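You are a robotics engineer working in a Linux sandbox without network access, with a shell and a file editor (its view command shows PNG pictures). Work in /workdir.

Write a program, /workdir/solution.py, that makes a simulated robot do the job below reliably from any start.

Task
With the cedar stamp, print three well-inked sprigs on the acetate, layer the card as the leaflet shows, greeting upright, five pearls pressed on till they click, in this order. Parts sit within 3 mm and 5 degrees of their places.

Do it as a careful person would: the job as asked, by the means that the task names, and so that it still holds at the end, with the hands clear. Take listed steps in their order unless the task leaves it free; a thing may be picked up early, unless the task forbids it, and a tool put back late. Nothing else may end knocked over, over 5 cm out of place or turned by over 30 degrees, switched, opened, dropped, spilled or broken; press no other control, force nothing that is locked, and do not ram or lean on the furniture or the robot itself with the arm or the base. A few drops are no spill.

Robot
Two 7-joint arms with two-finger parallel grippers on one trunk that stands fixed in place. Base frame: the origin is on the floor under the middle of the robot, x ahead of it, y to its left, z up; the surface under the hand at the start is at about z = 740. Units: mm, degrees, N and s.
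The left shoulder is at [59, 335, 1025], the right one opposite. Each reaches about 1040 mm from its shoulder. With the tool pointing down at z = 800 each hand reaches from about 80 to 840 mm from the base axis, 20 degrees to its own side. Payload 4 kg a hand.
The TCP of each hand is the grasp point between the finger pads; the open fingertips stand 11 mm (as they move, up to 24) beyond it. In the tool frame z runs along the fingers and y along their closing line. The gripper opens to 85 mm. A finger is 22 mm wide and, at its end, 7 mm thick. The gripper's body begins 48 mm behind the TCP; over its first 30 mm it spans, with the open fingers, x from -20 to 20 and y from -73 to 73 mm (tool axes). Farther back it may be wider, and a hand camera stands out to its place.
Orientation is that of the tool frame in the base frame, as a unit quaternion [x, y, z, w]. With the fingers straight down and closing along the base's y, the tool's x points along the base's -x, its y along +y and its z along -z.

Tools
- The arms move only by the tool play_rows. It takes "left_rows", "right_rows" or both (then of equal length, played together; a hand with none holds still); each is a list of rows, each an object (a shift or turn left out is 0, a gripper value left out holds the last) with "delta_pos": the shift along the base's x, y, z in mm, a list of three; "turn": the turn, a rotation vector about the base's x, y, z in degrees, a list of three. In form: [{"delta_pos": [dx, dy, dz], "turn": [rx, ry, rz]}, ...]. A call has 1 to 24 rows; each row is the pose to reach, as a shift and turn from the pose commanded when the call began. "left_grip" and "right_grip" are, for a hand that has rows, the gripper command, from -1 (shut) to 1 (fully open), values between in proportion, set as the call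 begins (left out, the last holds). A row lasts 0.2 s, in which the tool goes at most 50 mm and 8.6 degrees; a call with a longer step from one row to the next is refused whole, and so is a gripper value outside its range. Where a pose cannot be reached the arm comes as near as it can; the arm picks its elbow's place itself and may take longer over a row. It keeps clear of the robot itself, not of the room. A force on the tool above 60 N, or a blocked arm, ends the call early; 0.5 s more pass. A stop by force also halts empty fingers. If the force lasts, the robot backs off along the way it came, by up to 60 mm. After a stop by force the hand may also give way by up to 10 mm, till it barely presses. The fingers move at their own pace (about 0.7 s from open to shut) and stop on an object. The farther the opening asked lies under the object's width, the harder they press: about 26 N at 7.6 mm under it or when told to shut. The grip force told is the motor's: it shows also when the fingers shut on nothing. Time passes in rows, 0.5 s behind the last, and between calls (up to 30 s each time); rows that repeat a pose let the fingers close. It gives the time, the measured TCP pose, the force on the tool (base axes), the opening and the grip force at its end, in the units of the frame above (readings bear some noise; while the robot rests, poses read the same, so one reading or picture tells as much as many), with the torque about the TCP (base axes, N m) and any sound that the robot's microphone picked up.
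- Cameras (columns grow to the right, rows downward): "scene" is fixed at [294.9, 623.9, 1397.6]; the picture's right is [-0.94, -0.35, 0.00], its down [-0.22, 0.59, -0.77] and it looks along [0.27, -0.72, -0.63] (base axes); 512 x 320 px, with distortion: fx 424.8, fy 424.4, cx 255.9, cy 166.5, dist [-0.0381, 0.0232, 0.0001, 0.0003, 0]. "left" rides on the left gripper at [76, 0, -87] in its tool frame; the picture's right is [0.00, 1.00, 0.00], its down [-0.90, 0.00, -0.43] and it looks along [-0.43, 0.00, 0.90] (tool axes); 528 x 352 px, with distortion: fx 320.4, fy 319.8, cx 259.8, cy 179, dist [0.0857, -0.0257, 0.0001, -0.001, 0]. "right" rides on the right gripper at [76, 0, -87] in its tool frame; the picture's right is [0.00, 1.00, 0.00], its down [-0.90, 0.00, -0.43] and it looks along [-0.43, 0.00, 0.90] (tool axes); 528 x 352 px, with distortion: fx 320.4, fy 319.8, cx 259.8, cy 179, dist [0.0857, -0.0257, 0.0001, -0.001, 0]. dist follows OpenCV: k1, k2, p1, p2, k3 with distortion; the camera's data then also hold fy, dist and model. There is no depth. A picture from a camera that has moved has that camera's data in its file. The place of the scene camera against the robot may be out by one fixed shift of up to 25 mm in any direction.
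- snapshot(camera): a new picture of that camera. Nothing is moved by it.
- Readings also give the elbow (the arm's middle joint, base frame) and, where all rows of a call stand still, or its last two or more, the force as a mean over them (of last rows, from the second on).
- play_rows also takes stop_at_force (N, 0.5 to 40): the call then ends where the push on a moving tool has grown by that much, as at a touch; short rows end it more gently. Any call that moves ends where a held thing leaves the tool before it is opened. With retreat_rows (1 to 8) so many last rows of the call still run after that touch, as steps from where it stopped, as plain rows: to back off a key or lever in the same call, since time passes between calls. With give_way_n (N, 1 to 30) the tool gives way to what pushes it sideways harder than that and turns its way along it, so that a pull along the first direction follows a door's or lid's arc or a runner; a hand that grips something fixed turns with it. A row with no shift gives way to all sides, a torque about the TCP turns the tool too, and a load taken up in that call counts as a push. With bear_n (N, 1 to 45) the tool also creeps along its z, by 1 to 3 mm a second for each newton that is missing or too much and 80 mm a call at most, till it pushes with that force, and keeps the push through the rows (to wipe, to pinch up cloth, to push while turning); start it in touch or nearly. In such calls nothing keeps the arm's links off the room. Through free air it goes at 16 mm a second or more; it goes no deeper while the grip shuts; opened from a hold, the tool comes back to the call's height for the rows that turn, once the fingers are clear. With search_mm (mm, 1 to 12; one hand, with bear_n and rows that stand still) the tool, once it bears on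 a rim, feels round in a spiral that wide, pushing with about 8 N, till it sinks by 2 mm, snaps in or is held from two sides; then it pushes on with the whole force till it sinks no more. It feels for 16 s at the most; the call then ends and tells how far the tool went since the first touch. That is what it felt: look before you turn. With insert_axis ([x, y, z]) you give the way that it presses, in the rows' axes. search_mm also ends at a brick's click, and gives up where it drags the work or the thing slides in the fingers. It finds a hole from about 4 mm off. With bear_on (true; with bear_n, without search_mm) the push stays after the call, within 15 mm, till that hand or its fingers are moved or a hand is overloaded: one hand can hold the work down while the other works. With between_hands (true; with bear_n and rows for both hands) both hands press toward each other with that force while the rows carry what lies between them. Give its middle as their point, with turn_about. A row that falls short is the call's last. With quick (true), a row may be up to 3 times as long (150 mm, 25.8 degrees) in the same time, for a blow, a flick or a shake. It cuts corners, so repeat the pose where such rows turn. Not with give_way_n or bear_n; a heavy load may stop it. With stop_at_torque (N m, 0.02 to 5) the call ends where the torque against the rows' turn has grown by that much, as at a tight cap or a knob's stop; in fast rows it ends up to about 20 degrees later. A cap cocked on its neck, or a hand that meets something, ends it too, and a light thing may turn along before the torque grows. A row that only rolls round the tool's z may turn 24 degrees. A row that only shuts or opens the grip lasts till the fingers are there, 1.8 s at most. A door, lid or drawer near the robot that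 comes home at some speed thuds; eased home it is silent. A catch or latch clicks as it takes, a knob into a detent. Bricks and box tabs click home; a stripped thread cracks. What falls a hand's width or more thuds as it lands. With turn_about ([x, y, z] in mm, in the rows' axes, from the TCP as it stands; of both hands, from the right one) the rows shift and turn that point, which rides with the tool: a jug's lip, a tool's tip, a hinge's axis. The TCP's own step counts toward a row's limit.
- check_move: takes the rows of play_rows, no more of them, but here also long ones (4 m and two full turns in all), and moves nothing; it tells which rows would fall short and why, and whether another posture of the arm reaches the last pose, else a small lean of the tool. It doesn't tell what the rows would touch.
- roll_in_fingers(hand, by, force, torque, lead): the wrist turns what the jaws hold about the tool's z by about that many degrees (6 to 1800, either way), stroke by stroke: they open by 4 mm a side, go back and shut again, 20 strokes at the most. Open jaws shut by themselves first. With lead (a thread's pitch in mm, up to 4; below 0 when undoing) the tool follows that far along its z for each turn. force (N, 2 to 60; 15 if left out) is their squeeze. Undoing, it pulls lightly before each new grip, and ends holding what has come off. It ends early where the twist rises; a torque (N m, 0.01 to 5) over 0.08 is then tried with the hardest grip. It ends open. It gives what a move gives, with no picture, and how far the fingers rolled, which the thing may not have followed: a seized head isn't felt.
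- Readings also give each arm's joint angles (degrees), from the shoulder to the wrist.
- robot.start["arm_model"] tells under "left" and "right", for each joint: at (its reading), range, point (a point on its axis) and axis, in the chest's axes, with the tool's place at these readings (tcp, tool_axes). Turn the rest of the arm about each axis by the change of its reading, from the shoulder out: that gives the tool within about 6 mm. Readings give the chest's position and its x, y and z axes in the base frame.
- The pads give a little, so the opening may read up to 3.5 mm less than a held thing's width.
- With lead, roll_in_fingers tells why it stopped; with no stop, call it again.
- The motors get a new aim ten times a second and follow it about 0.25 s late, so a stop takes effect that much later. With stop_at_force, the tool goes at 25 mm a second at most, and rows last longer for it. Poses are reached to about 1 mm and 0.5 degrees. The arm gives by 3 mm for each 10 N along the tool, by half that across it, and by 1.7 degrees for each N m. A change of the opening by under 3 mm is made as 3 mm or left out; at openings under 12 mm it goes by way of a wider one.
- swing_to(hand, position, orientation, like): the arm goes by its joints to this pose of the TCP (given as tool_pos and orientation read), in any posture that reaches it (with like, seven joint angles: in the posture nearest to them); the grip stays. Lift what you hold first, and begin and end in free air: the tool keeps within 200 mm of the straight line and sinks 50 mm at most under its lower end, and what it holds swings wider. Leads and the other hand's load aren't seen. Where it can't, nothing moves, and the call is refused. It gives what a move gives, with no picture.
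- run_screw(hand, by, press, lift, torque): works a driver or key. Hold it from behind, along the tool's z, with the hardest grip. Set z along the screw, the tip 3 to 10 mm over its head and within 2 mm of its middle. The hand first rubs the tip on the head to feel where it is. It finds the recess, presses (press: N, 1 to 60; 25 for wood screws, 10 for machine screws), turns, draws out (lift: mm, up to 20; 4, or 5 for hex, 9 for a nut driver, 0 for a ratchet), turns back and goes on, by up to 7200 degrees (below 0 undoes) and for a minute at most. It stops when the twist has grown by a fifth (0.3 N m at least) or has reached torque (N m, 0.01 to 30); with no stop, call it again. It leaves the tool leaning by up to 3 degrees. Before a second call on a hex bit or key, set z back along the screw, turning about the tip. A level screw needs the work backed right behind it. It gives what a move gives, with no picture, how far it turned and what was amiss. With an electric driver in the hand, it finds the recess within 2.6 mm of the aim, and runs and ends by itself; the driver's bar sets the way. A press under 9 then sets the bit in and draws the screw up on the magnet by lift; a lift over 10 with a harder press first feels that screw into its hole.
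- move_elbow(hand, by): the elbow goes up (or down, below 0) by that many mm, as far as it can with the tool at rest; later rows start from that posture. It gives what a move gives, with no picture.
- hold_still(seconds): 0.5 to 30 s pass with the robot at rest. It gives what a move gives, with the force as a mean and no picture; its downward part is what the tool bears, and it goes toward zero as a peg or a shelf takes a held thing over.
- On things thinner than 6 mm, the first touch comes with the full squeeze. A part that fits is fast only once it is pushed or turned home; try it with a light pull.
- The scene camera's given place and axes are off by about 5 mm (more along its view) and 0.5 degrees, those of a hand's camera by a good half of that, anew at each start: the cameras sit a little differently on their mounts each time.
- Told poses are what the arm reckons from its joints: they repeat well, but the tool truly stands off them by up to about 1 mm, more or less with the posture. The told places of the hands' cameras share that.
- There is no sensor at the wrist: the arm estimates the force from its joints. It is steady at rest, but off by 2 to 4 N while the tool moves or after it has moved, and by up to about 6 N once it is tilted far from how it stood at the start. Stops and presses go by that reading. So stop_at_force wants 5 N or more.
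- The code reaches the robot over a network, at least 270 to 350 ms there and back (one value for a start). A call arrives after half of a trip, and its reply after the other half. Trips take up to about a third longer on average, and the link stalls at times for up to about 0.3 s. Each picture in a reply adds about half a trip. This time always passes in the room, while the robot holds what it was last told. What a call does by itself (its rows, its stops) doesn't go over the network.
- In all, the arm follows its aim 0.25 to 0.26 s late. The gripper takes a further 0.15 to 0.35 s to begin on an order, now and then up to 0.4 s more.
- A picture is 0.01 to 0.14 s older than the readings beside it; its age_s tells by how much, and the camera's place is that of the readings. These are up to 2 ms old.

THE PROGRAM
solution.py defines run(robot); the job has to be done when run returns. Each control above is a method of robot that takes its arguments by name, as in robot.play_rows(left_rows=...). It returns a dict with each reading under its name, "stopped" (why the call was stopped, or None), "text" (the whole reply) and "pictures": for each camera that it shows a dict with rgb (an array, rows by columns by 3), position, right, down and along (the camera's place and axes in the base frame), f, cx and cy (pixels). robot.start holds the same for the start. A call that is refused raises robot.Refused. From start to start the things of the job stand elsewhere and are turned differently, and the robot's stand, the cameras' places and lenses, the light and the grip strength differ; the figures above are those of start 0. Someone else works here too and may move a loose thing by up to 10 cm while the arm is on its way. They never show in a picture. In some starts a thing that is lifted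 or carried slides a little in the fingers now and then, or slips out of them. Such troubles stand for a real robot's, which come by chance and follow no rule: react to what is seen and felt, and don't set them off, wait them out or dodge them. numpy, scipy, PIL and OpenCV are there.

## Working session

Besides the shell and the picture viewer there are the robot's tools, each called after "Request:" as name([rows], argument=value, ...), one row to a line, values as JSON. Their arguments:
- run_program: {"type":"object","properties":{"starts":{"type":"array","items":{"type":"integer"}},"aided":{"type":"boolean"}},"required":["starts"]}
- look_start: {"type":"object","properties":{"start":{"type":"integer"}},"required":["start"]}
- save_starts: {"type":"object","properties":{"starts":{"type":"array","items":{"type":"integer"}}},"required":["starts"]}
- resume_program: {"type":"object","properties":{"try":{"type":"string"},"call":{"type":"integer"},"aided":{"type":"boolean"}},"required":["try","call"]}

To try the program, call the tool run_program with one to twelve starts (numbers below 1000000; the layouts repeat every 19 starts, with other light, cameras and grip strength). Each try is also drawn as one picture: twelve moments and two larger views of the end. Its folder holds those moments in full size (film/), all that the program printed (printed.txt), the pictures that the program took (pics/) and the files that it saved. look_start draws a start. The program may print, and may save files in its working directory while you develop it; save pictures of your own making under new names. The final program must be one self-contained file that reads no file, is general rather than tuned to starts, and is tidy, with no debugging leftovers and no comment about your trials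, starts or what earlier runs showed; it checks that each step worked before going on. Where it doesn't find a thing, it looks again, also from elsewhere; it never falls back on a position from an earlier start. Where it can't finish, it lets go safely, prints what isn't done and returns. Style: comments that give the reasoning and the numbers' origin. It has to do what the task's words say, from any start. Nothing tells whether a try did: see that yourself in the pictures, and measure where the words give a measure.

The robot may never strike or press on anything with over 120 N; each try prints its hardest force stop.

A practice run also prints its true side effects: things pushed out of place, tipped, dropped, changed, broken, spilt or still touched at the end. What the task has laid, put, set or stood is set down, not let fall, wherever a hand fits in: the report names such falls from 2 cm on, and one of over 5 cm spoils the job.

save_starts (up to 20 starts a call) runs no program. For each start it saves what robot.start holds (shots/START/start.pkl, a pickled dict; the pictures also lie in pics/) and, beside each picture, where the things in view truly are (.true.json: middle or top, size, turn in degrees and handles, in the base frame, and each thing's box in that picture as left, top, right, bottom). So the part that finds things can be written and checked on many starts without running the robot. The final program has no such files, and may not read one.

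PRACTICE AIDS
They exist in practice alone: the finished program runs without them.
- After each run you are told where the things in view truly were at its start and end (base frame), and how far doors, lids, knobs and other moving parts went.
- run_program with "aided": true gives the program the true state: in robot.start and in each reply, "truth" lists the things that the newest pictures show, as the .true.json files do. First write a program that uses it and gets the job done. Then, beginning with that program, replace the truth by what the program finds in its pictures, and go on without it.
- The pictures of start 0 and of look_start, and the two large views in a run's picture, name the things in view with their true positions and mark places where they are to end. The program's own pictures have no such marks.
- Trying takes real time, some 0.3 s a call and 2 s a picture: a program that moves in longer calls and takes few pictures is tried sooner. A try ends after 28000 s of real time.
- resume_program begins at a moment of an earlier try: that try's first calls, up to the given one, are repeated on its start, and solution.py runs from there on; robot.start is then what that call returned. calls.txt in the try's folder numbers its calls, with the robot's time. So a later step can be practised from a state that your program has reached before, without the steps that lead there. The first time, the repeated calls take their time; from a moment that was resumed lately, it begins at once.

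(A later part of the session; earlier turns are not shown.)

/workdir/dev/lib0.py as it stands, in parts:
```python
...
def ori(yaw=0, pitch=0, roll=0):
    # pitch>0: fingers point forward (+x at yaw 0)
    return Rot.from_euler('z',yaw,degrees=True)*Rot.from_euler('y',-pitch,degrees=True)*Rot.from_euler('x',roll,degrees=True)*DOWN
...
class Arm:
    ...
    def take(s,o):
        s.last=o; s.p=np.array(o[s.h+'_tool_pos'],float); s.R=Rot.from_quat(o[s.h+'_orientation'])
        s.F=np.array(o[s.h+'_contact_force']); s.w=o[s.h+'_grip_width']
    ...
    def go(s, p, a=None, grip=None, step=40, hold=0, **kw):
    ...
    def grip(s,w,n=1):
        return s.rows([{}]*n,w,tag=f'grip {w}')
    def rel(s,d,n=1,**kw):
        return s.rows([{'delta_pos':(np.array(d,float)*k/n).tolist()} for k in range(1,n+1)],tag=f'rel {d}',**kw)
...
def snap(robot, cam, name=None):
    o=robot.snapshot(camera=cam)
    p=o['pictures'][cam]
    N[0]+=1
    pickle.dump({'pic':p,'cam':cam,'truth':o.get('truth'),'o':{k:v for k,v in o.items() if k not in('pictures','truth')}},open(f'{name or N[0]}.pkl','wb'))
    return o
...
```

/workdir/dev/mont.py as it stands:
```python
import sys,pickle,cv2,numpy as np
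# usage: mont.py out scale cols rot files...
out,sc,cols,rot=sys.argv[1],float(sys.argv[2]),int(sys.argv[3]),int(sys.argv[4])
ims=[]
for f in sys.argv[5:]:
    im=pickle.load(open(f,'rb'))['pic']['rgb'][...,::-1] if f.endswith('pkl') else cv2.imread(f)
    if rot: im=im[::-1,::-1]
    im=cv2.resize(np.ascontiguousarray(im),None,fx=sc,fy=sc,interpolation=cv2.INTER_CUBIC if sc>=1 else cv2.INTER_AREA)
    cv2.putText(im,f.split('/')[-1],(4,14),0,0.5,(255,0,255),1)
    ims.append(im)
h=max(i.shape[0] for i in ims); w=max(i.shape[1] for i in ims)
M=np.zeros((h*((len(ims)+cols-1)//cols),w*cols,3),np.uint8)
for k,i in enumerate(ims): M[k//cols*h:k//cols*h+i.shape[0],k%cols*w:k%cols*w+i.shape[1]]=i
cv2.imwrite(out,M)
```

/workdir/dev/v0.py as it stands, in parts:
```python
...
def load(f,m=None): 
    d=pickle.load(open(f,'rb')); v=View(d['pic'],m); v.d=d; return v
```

View /workdir/pics/a.png

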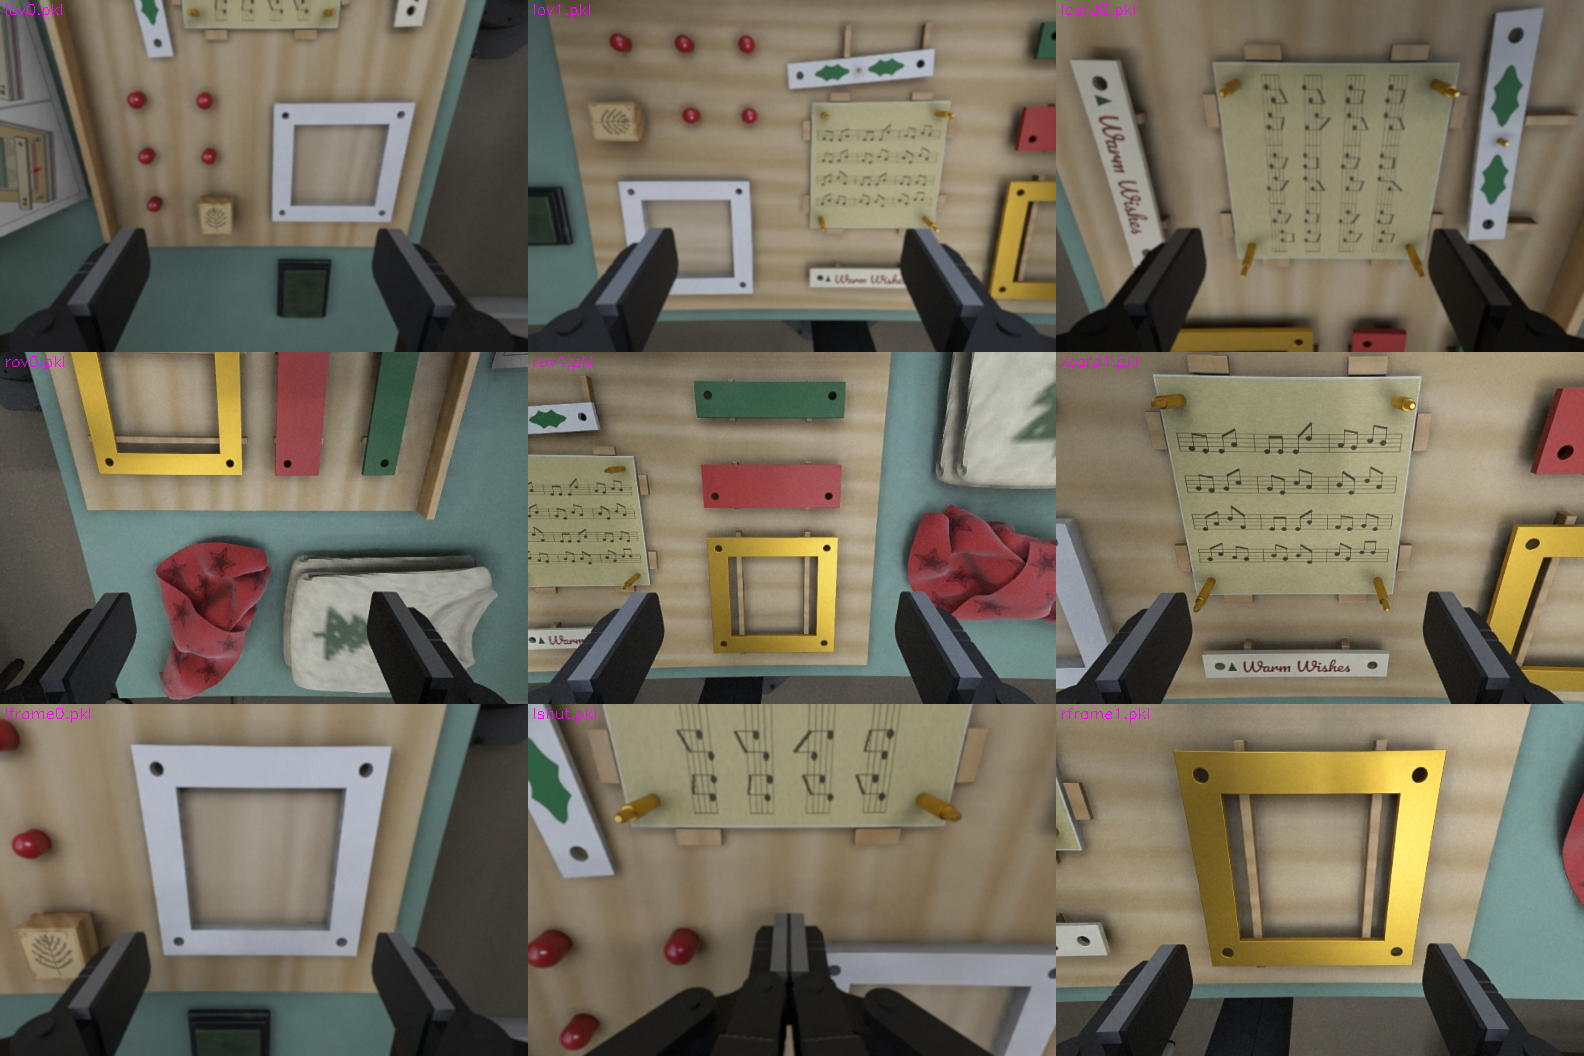

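View /workdir/pics/b.png

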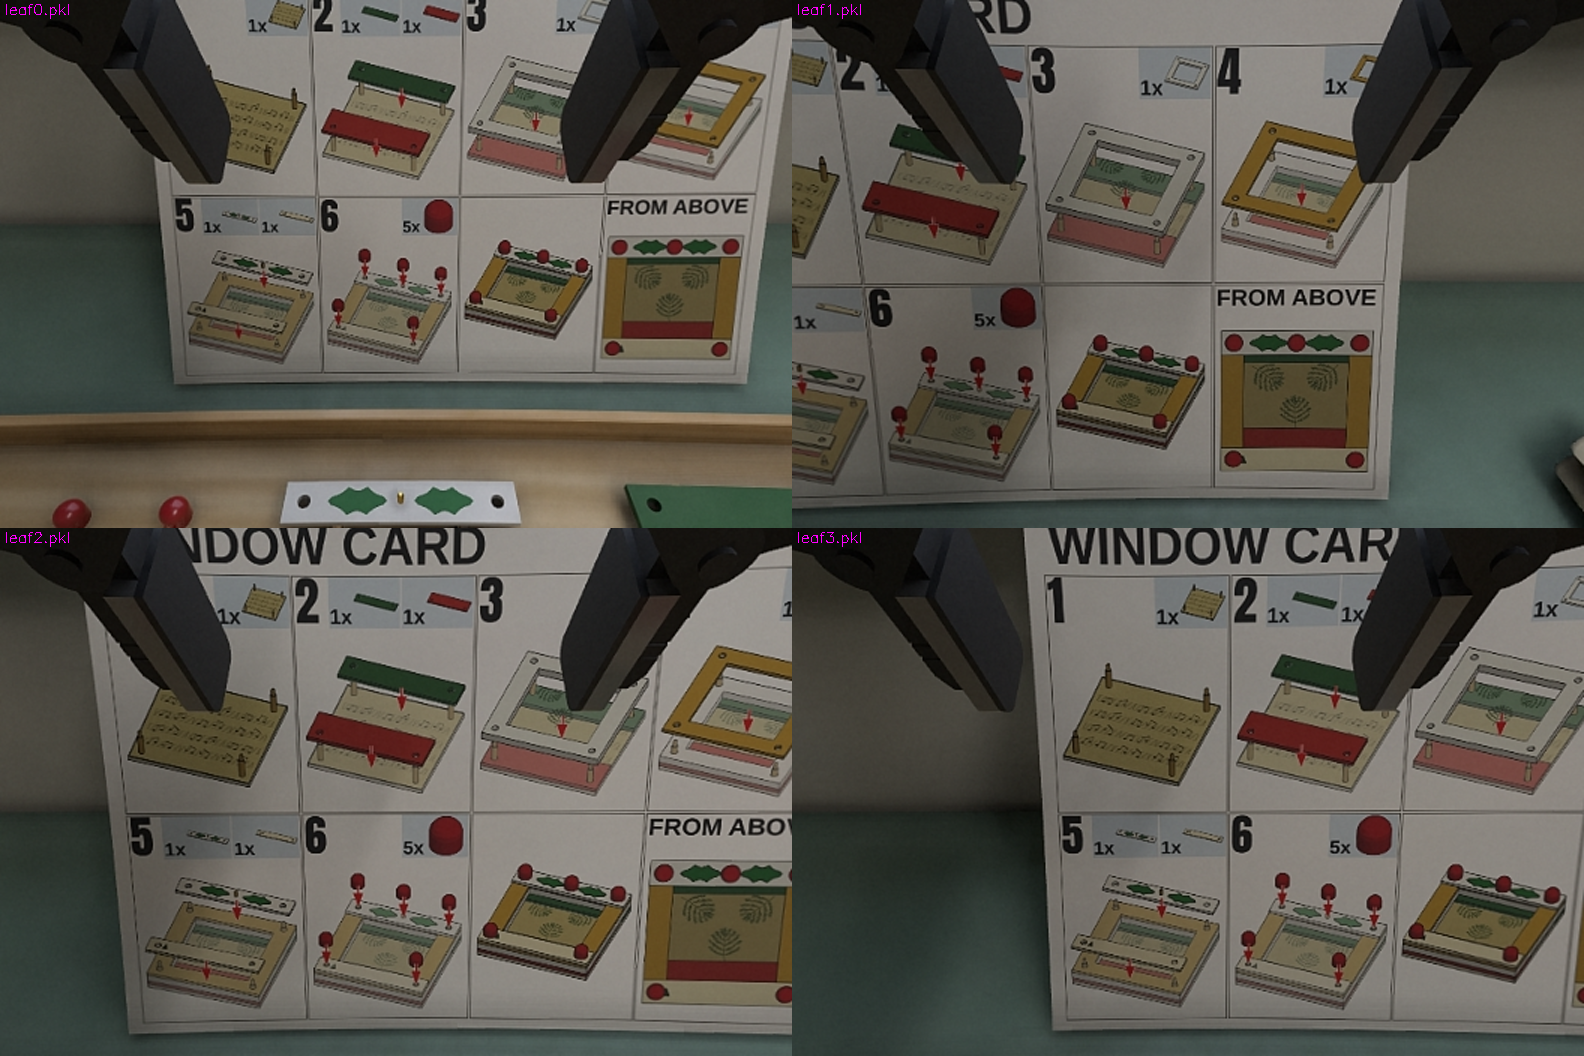

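```bash
cd /workdir && cat > dev/leaf.py <<'E'
import sys; sys.path.insert(0,'dev')
from v0 import *
ims=[]
for k in range(7):
    v=load(f'runs/002_start0/leaf{k}.pkl'); im=v.rgb[::-1,::-1,::-1]
    ims.append(cv2.resize(np.ascontiguousarray(im),None,fx=1,fy=1))
M=np.zeros((352*3,528*3,3),np.uint8)
for k,i in enumerate(ims): M[k//3*352:k//3*352+352,k%3*528:k%3*528+528]=i
cv2.imwrite('pics/a.png',M)
E
python dev/leaf.py; ls runs/004_start0 runs/006_start0 runs/007_start0
```

```text
runs/004_start0:
calls.txt
end.pkl
endr.pkl
film
film.png
held.pkl
p0.pkl
p1.pkl
p2.pkl
p3.pkl
pics
printed.txt
solution.py

runs/006_start0:
calls.txt
endc.pkl
endd.pkl
endr.pkl
film
film.png
held.pkl
pics
printed.txt
solution.py

runs/007_start0:
calls.txt
endd.pkl
ende.pkl
endf.pkl
endr.pkl
film
film.png
pics
printed.txt
solution.py
```

View /workdir/pics/a.png

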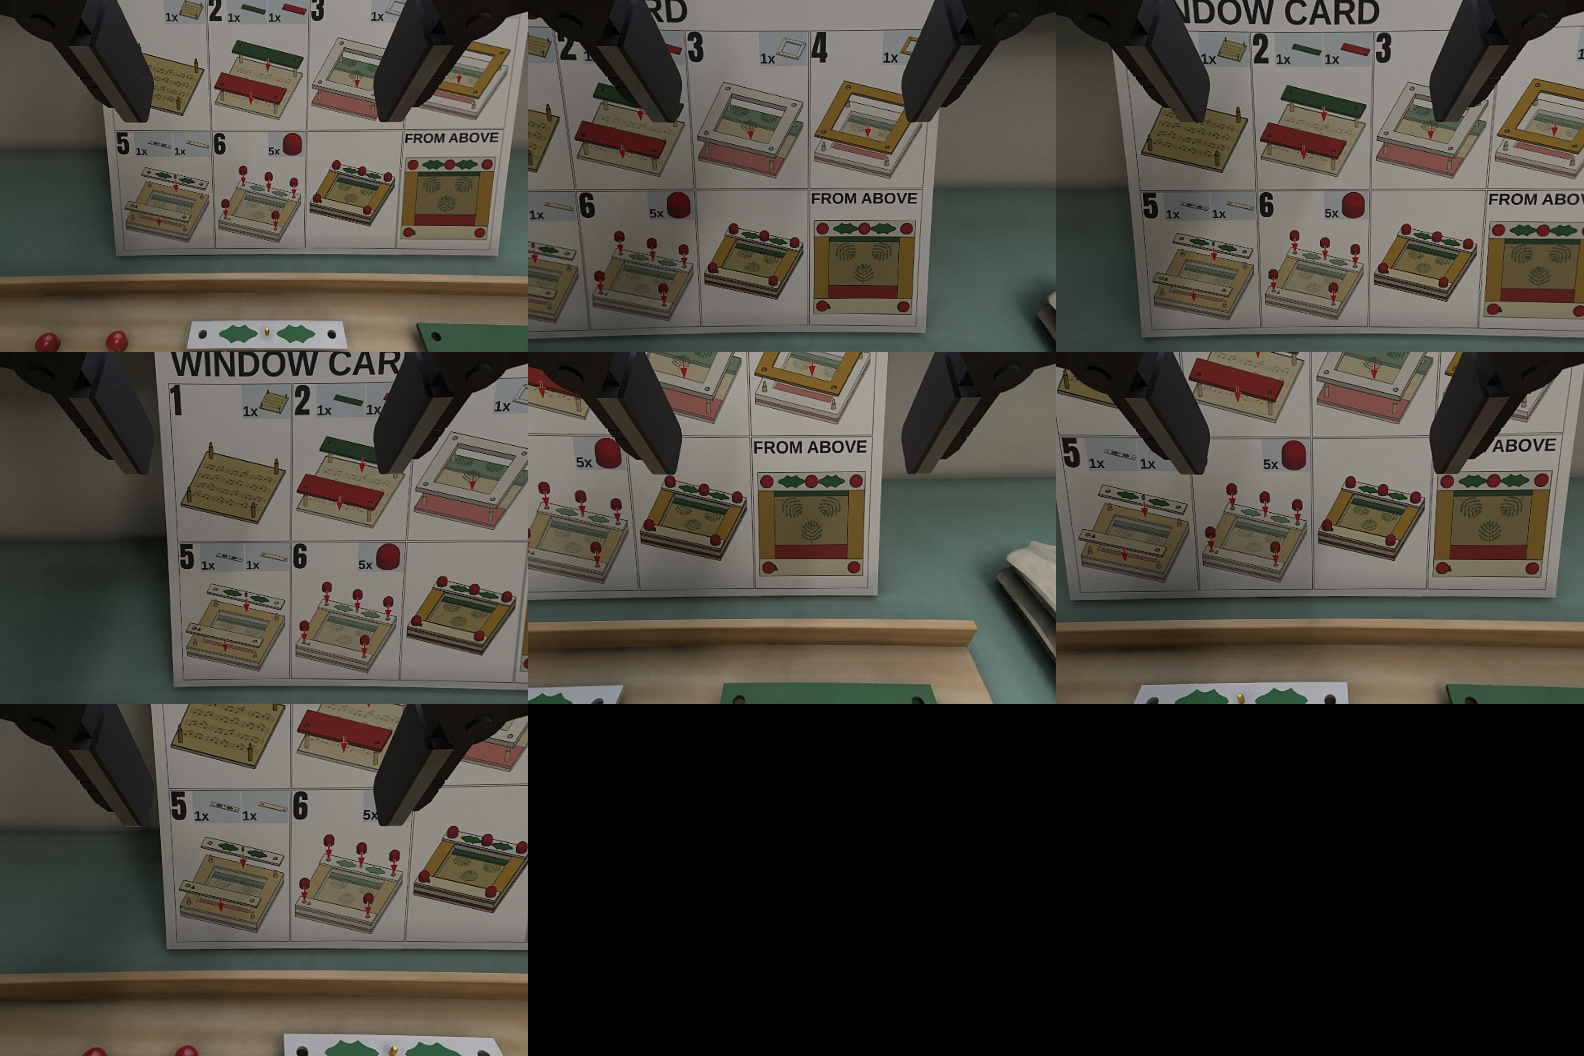

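```bash
cd /workdir && cat > dev/leaf.py <<'E'
import sys; sys.path.insert(0,'dev')
from v0 import *
out=[]
for k,(ox,oy),c in ((4,(528,352),[(766.5,481.5),(855.5,481.5),(853.5,568),(768.5,567.5)]),(5,(1056,352),[(1447,481.5),(1541.5,481.5),(1532.5,568.5),(1442,568)]),(1,(528,0),[(822.5,229),(906.5,229),(903,306.5),(821.5,305.5)])):
    v=load(f'runs/002_start0/leaf{k}.pkl'); im=np.ascontiguousarray(v.rgb[::-1,::-1,::-1])
    src=np.float32([(x-ox,y-oy) for x,y in c]); s=5
    dst=np.float32([(75-56,75-56),(75+56,75-56),(75+56,75+56),(75-56,75+56)])*s
    w=cv2.warpPerspective(im,cv2.getPerspectiveTransform(src,dst),(150*s,150*s),flags=cv2.INTER_CUBIC)
    out.append(w.astype(np.float32))
m=np.clip((out[0]+out[1])/2*2.2,0,255).astype(np.uint8)
g=m.copy()
for t in range(-40,41,10):
    cv2.line(g,((75+t)*s,0),((75+t)*s,750),(255,0,255),1); cv2.line(g,(0,(75+t)*s),(750,(75+t)*s),(255,0,255),1)
cv2.imwrite('pics/a.png',np.hstack([m,g]))
E
python dev/leaf.py; python dev/mont.py pics/b.png 1.5 2 0 runs/004_start0/{held,p0}.pkl runs/006_start0/{held,endd}.pkl
```

```text
(no output)
```

View /workdir/pics/a.png

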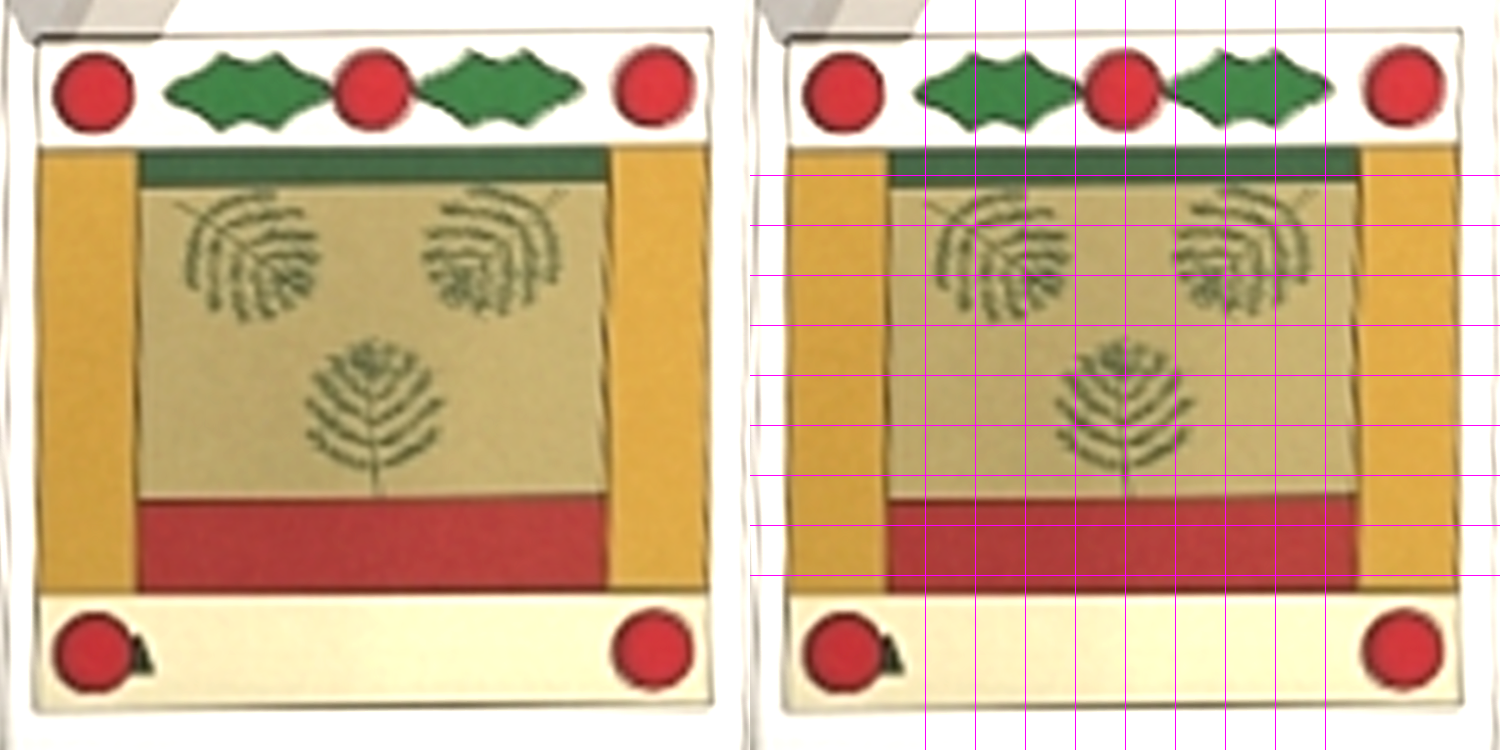

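View /workdir/pics/b.png

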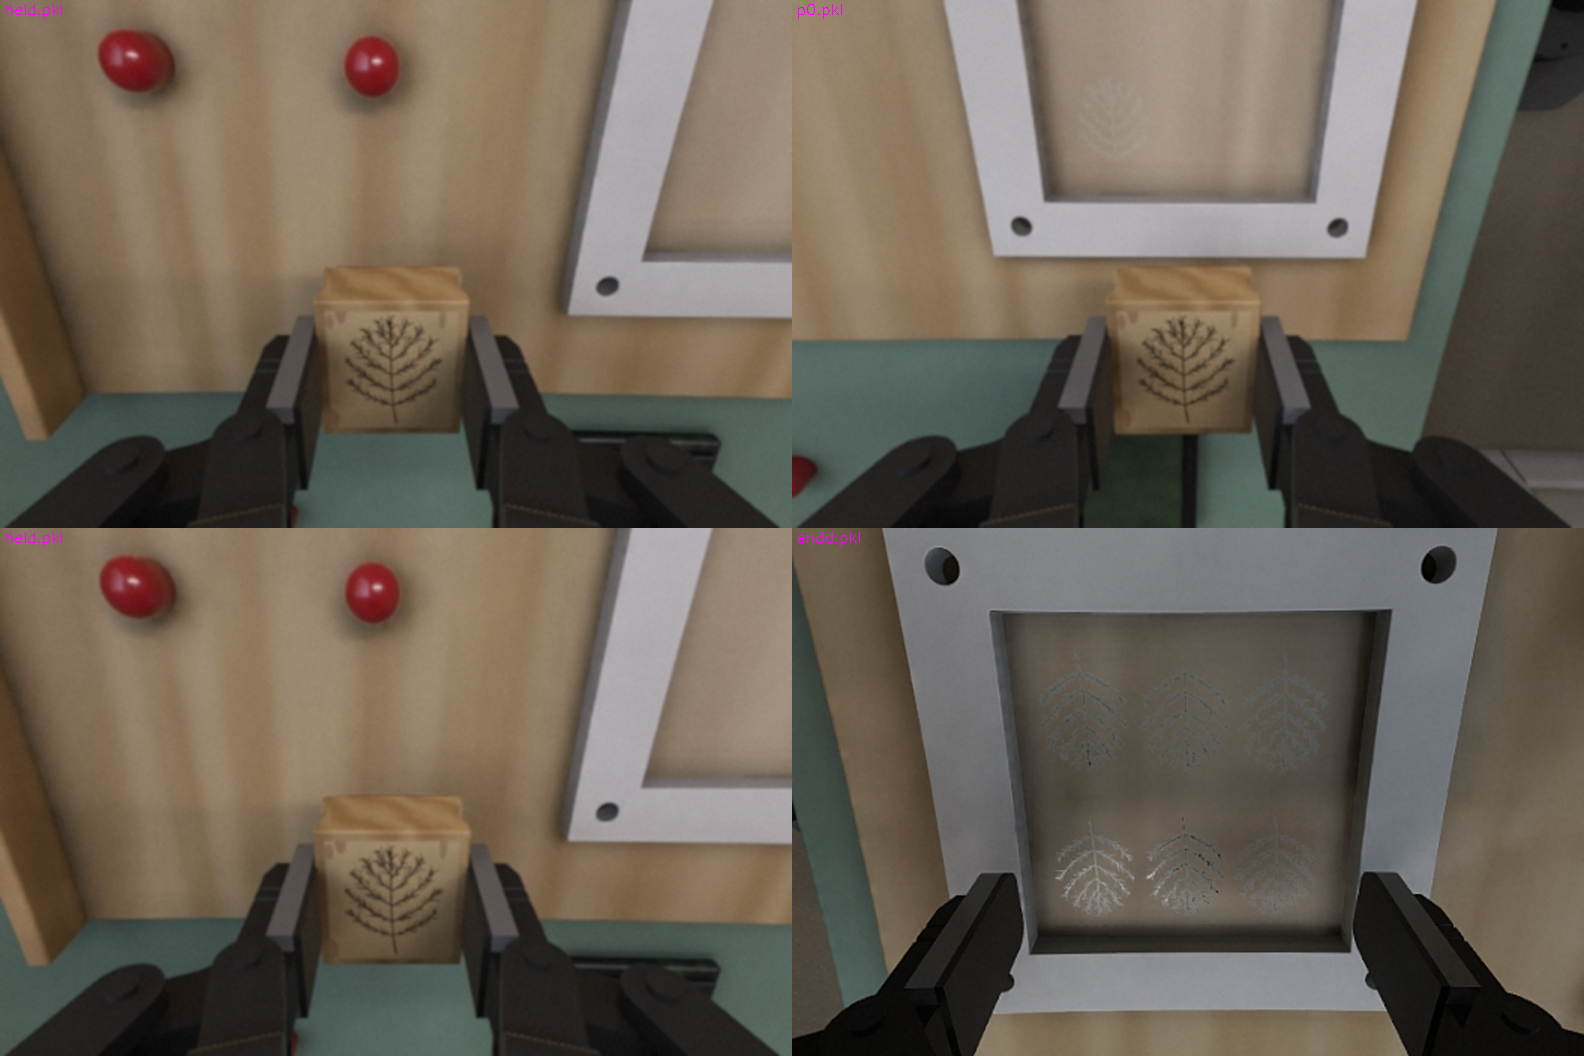

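```bash
cd /workdir && python dev/mont.py pics/a.png 1 3 0 runs/008_start0/{"green spacer_hover","red ribbon_hover",acetate_hover,gold_hover,holly_hover,greeting_hover,all}.pkl runs/009_start0/{a_hover,b_done}.pkl
```

```text
(no output)
```

View /workdir/pics/a.png

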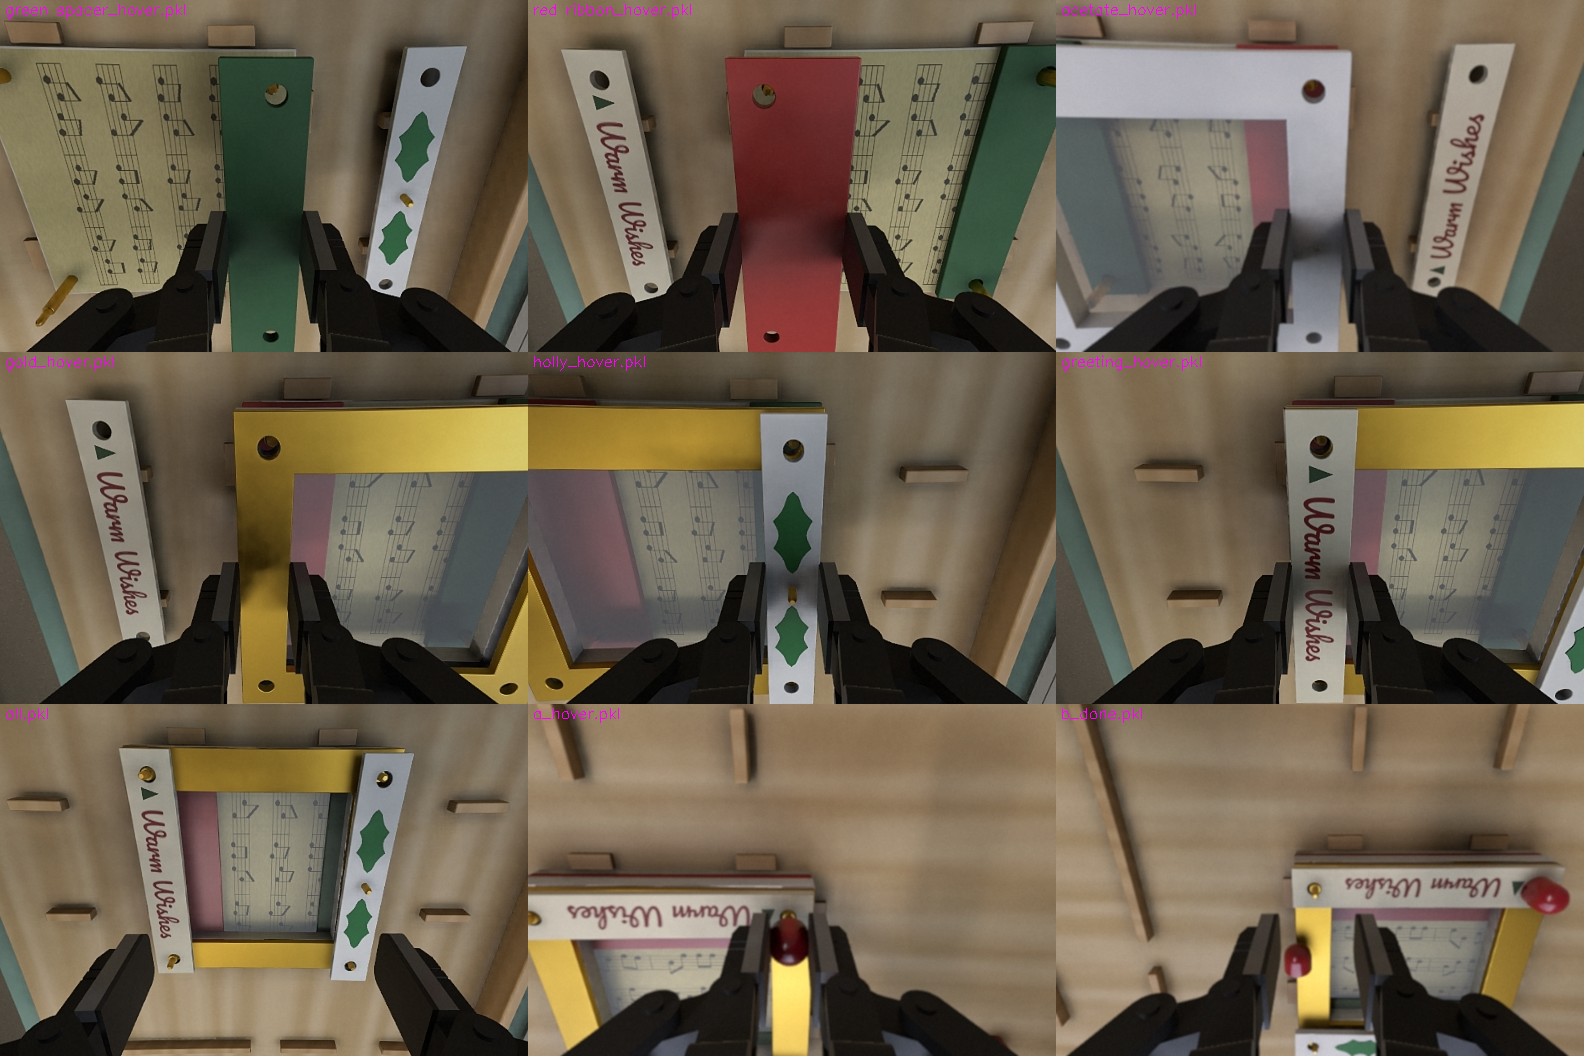

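```bash
cd /workdir && cat dev/lib0.py > solution.py && cat >> solution.py <<'E'
def run(robot):
    L=Arm(robot,'left'); R=Arm(robot,'right')
    o=robot.swing_to(hand='left',position=[560,200,950],orientation=ori(90).as_quat().tolist(),like=[0,20,0,85,0,75,90]); L.take(o); L.a=np.array([90.,0,0])
    L.go([670,165,820],[90],grip=52); L.go([670,165,779.5],hold=1); L.grip(0); L.go([670,165,850],hold=1)
    # side view
    L.go([560,60,900],[90])
    o=robot.swing_to(hand='right',position=[560,-30,905],orientation=ori(90,64.5).as_quat().tolist()); print(o['right_tool_pos'])
    snap(robot,'right','side0')
    L.go([560,60,900],[180]); snap(robot,'right','side1')
    o=robot.swing_to(hand='right',position=[480,-330,1020],orientation=ori(-90).as_quat().tolist(),like=[0,20,0,85,0,75,90])
    # sprig tip points to tool +x = yaw+180
    for (u,v,d) in ((-9,0,0),(25,26,-127),(23,23,-127),(21,21,-127),(19.5,19.5,-127),(25,0,-127)):
        L.go([540+u,110+v,800],[(d+180)%360],hold=1); L.go([540+u,110+v,792],hold=1); L.rel([0,0,-16],20,stop_at_force=6); print('AT',u,v,d,L.p); L.rel([0,0,20],2)
    L.go([670,165,820],[90]); L.go([670,165,785],hold=1); L.rel([0,0,-10],12,stop_at_force=5); L.grip(52); L.rel([0,0,80],3)
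E
```

```text
(no output)
```

Request:
run_program(starts=[0], aided=true)

```text
start 0: the program ran to its end; ended at 93 s after 40 calls; force stops 0; side effects: none; picture: runs/011_start0/film.png
truly, at the start (base frame, mm): cedar stamp middle [670.0, 165.0, 758.0], turned -90.0 degrees; framed acetate window middle [540.0, 110.0, 750.0], turned -90.0 degrees; red ribbon band middle [660.0, -290.0, 757.0], turned -90.0 degrees; green spacer band middle [738.0, -290.0, 757.0], turned -90.0 degrees; gold card frame middle [540.0, -290.0, 757.0], turned -90.0 degrees; cream greeting band middle [495.0, -90.0, 757.0], turned -90.0 degrees; white holly band middle [742.0, -90.0, 761.0], turned -90.0 degrees; large red pearl middle [740.0, 40.0, 754.0], turned -90.0 degrees; large red pearl middle [675.0, 40.0, 754.0], turned -90.0 degrees; large red pearl middle [740.0, 98.0, 754.0], turned -90.0 degrees; large red pearl middle [675.0, 98.0, 754.0], turned -90.0 degrees; large red pearl middle [720.0, 294.0, 748.0], turned 62.0 degrees; music paper card back middle [620.0, -90.0, 764.0], turned -90.0 degrees; card project board middle [620.0, -90.0, 755.0], turned -90.0 degrees; green ink pad middle [565.0, 290.0, 748.0], turned -90.0 degrees
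truly, at the end (base frame, mm): cedar stamp middle [670.0, 164.0, 758.0], turned -90.0 degrees; framed acetate window middle [540.0, 110.0, 750.0], turned -90.0 degrees; red ribbon band middle [660.0, -290.0, 757.0], turned -90.0 degrees; green spacer band middle [738.0, -290.0, 757.0], turned -90.0 degrees; gold card frame middle [540.0, -290.0, 757.0], turned -90.0 degrees; cream greeting band middle [495.0, -90.0, 757.0], turned -90.0 degrees; white holly band middle [742.0, -90.0, 761.0], turned -90.0 degrees; large red pearl middle [675.0, 40.0, 754.0], turned -90.0 degrees; large red pearl middle [740.0, 98.0, 754.0], turned -90.0 degrees; large red pearl middle [675.0, 98.0, 754.0], turned -90.0 degrees; large red pearl middle [720.0, 294.0, 748.0], turned 62.0 degrees; green ink pad middle [565.0, 290.0, 748.0], turned -90.0 degrees; music paper card back middle [620.0, -90.0, 764.0], turned -90.0 degrees; card project board middle [620.0, -90.0, 755.0], turned -90.0 degrees; red napkin middle [564.0, -545.0, 757.0], its own corners [[629.0, -448.0, 745.0], [587.0, -514.0, 740.0], [487.0, -640.0, 741.0], [609.0, -533.0, 778.0]], 28% lying open; card leaflet middle [931.0, -132.0, 873.0], turned -90.0 degrees
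0 25.9 t 55.6 
l rel [0, 0, -16] -> [563.1 132.7 783.9] [52.82  0.1  -0.05] F [ 0.5 -1.3  1.2] w 36.0 26.3 t 59.3 ['stopped in row 14 (left hand): the force on the tool changed']
AT 23 23 -127 [563.1 132.7 783.9]
l rel [0, 0, 20] -> [562.8 133.2 804.1] [52.82 -0.05 -0.1 ] F [ 0.4 -1.1 -0.1] w 36.0 25.5 t 60.5 
l go [561. 131. 800.] [53.  0.  0.] -> [561.  131.2 799.8] [52.82  0.1  -0.05] F [ 0.7  0.  -0.6] w 36.0 25.8 t 61.7 
l go [561. 131. 792.] [53.  0.  0.] -> [560.7 130.6 792.6] [53.23  0.1  -0.05] F [ 1.3  0.4 -0.7] w 36.0 25.8 t 63.0 
l rel [0, 0, -16] -> [561.  130.3 784.1] [53.23  0.1  -0.05] F [0.8 0.8 1.4] w 36.0 25.1 t 66.9 ['stopped in row 15 (left hand): the force on the tool changed']
AT 21 21 -127 [561.  130.3 784.1]
l rel [0, 0, 20] -> [561.1 130.8 804.2] [53.23  0.05 -0.15] F [ 1.3 -1.5 -0.4] w 36.0 25.7 t 68.1 
l go [559.5 129.5 800. ] [53.  0.  0.] -> [559.3 129.5 799.8] [52.87 -0.15  0.2 ] F [2.4 1.2 0.2] w 36.0 25.8 t 69.3 
l go [559.5 129.5 792. ] [53.  0.  0.] -> [559.5 129.3 792.4] [52.87 -0.15  0.2 ] F [ 0.7  0.1 -0.6] w 36.0 26.1 t 70.5 
l rel [0, 0, -16] -> [559.6 128.7 781.3] [52.87 -0.15  0.2 ] F [-0.3  1.2  0.3] w 36.0 26.0 t 74.8 ['stopped in row 17 (left hand): the force on the tool changed']
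AT 19.5 19.5 -127 [559.6 128.7 781.3]
l rel [0, 0, 20] -> [559.7 130.  801.4] [52.87 -0.21  0.1 ] F [ 1.4  0.1 -1. ] w 36.0 26.0 t 76.1 
l go [565. 110. 800.] [53.  0.  0.] -> [564.6 109.3 799.9] [53.39  0.2  -0.1 ] F [ 0.2 -0.2 -0.2] w 36.0 25.8 t 77.3 
l go [565. 110. 792.] [53.  0.  0.] -> [565.  109.9 792.1] [52.87  0.21 -0.1 ] F [ 0.8 -0.9 -0.9] w 36.0 25.8 t 78.5 
l rel [0, 0, -16] -> [565.  109.7 784.1] [52.87  0.21 -0.1 ] F [0.2 0.2 0.8] w 36.0 25.4 t 82.1 ['stopped in row 14 (left hand): the force on the tool changed']
AT 25 0 -127 [565.  109.7 784.1]
l rel [0, 0, 20] -> [565.3 110.2 803.9] [52.87  0.21 -0.1 ] F [ 1.   0.8 -0.1] w 36.0 25.8 t 83.3 
l go [670. 165. 820.] [90.  0.  0.] -> [669.6 165.  819.4] [89.84 -0.16  0.32] F [ 0.2 -0.9  0.2] w 36.0 26.0 t 85.3 
l go [670. 165. 785.] [90.  0.  0.] -> [670.2 164.7 785.3] [89.84 -0.16 -0.32] F [ 1.  -0.7 -1.1] w 36.0 25.3 t 86.5 
l rel [0, 0, -10] -> [670.6 164.8 780.3] [89.84 -0.16 -0.32] F [ 0.8 -0.2  0.6] w 36.0 25.9 t 89.6 ['stopped in row 11 (left hand): the force on the tool changed']
l grip 52 -> [670.5 164.8 780.3] [90.32 -0.16 -0.32] F [ 0.9  0.  -0.8] w 52.0 0.2 t 91.0 
l rel [0, 0, 80] -> [670.5 164.7 860.5] [90.32 -0.16 -0.32] F [ 1.2  0.5 -2.4] w 52.0 0.0 t 92.5
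```

```bash
cd /workdir && grep AT runs/011_start0/printed.txt; python dev/mont.py pics/a.png 1.5 2 1 runs/011_start0/side{0,1}.pkl
```

```text
AT -9 0 0 [531.6 109.6 781.4]
AT 25 26 -127 [565.6 135.5 789.5]
AT 23 23 -127 [563.1 132.7 783.9]
AT 21 21 -127 [561.  130.3 784.1]
AT 19.5 19.5 -127 [559.6 128.7 781.3]
AT 25 0 -127 [565.  109.7 784.1]
```

View /workdir/pics/a.png

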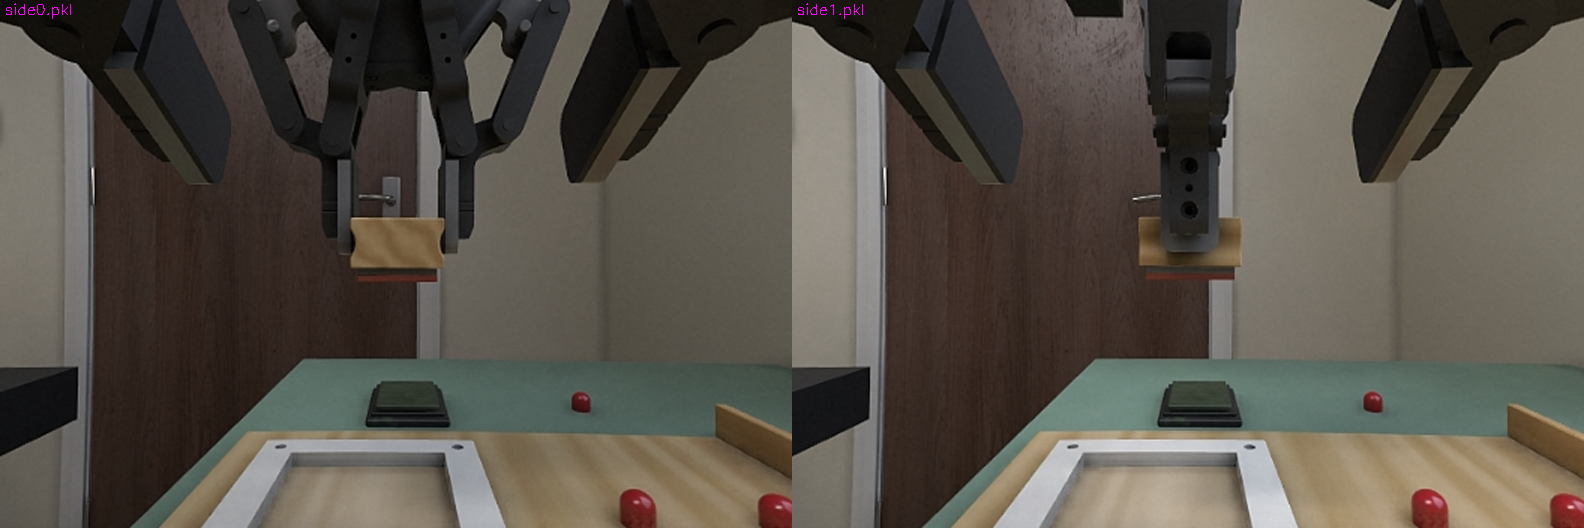

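```bash
cd /workdir && cat > dev/z1.py <<'E'
import sys; sys.path.insert(0,'dev')
from v0 import *
rows=[]
for f,boxes in (('runs/010_start2/rcard1.pkl',[(90,15),(290,15),(110,200),(280,200)]),('runs/010_start2/lcard0.pkl',[(140,45),(330,45),(150,220),(320,220)]),('runs/010_start6/lcard0.pkl',[(140,45),(330,45),(150,220),(320,220)]),('runs/010_start18/rcard1.pkl',[(90,15),(290,15),(110,200),(280,200)])):
    v=load(f); im=v.rgb[...,::-1]
    rows.append(np.hstack([cv2.resize(np.ascontiguousarray(im[y:y+64,x:x+96]),None,fx=4,fy=4,interpolation=cv2.INTER_CUBIC) for x,y in boxes]))
cv2.imwrite('pics/a.png',np.vstack(rows))
E
python dev/z1.py; python - <<'E'
import pickle
d=pickle.load(open('/workdir/runs/010_start2/rcard1.pkl','rb'))
print({k:(v if k!='rgb' else v.shape) for k,v in d['pic'].items()}); print(d['o'])
E
ls runs/010_start2/pics | head -5; cat runs/010_start2/pics/$(ls runs/010_start2/pics | grep json | sed -n 9p); head -c 1200 runs/010_start2/calls.txt
```

```text
{'position': array([685. ,  48.9, 938.1]), 'right': array([ 0.002 , -1.    ,  0.0018]), 'down': array([-0.9036, -0.001 ,  0.4284]), 'along': array([-0.4284, -0.0026, -0.9036]), 'f': 320.4, 'cx': 259.8, 'cy': 179.0, 'fy': 319.8, 'dist': array([ 0.0857, -0.0257,  0.0001, -0.001 ,  0.    ]), 'model': 'radial', 'age_s': 0.107, 'rgb': (352, 528, 3)}
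{'stopped': None, 'text': 'taken', 'taken': ''}
000_left.json
000_left.png
000_right.json
000_right.png
000_scene.json
{"position": [534.3, 69.4, 937.0], "right": [0.0011, 1.0, -0.0034], "down": [0.9038, 0.0005, 0.4279], "along": [0.4279, -0.0036, -0.9038], "f": 320.4, "cx": 259.8, "cy": 179.0, "fy": 319.8, "dist": [0.0857, -0.0257, 0.0001, -0.001, 0], "model": "radial", "age_s": 0.1}1 13.1 s swing_to
2 16.7 s swing_to
3 18.6 s play_rows
4 18.9 s snapshot
5 22.6 s play_rows
6 22.9 s snapshot
7 26.8 s play_rows
8 27.2 s snapshot
9 30.8 s play_rows
10 31.2 s snapshot
11 34.8 s play_rows
12 35.2 s snapshot
13 38.8 s play_rows
14 39.3 s snapshot
15 43.3 s play_rows
16 43.7 s snapshot
17 45.1 s play_rows
18 48.2 s play_rows
19 48.6 s snapshot
20 50.2 s play_rows
21 52.1 s play_rows
22 52.7 s snapshot
23 56.4 s play_rows
24 56.9 s snapshot
25 60.5 s play_rows
26 61.0 s snapshot
27 64.5 s play_rows
28 68.0 s play_rows
29 69.9 s play_rows
30 70.2 s snapshot
31 73.8 s play_rows
32 74.2 s snapshot
33 78.0 s play_rows
34 78.4 s snapshot
35 82.0 s play_rows
36 82.4 s snapshot
37 86.0 s play_rows
38 86.5 s snapshot
39 90.1 s play_rows
40 90.5 s snapshot
41 94.6 s play_rows
42 95.0 s snapshot
43 96.3 s play_rows
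44 99.2 s play_rows
45 99.5 s snapshot
46 101.1 s play_rows
47 103.0 s play_rows
48 103.4 s snapshot
49 107.1 s play_rows
50 107.4 s snapshot
51 111.2 s play_rows
52 111.6 s snapshot
53 113.0 s play_rows
54 114.2 s play_rows
55 115.6 s play_rows
56 116.9 s play_rows
57 118.2 s play_rows
58 119.5 s play_rows
59 120.8 s play_rows
60 122.1 s play_rows
61 123.4 s play_ro
```

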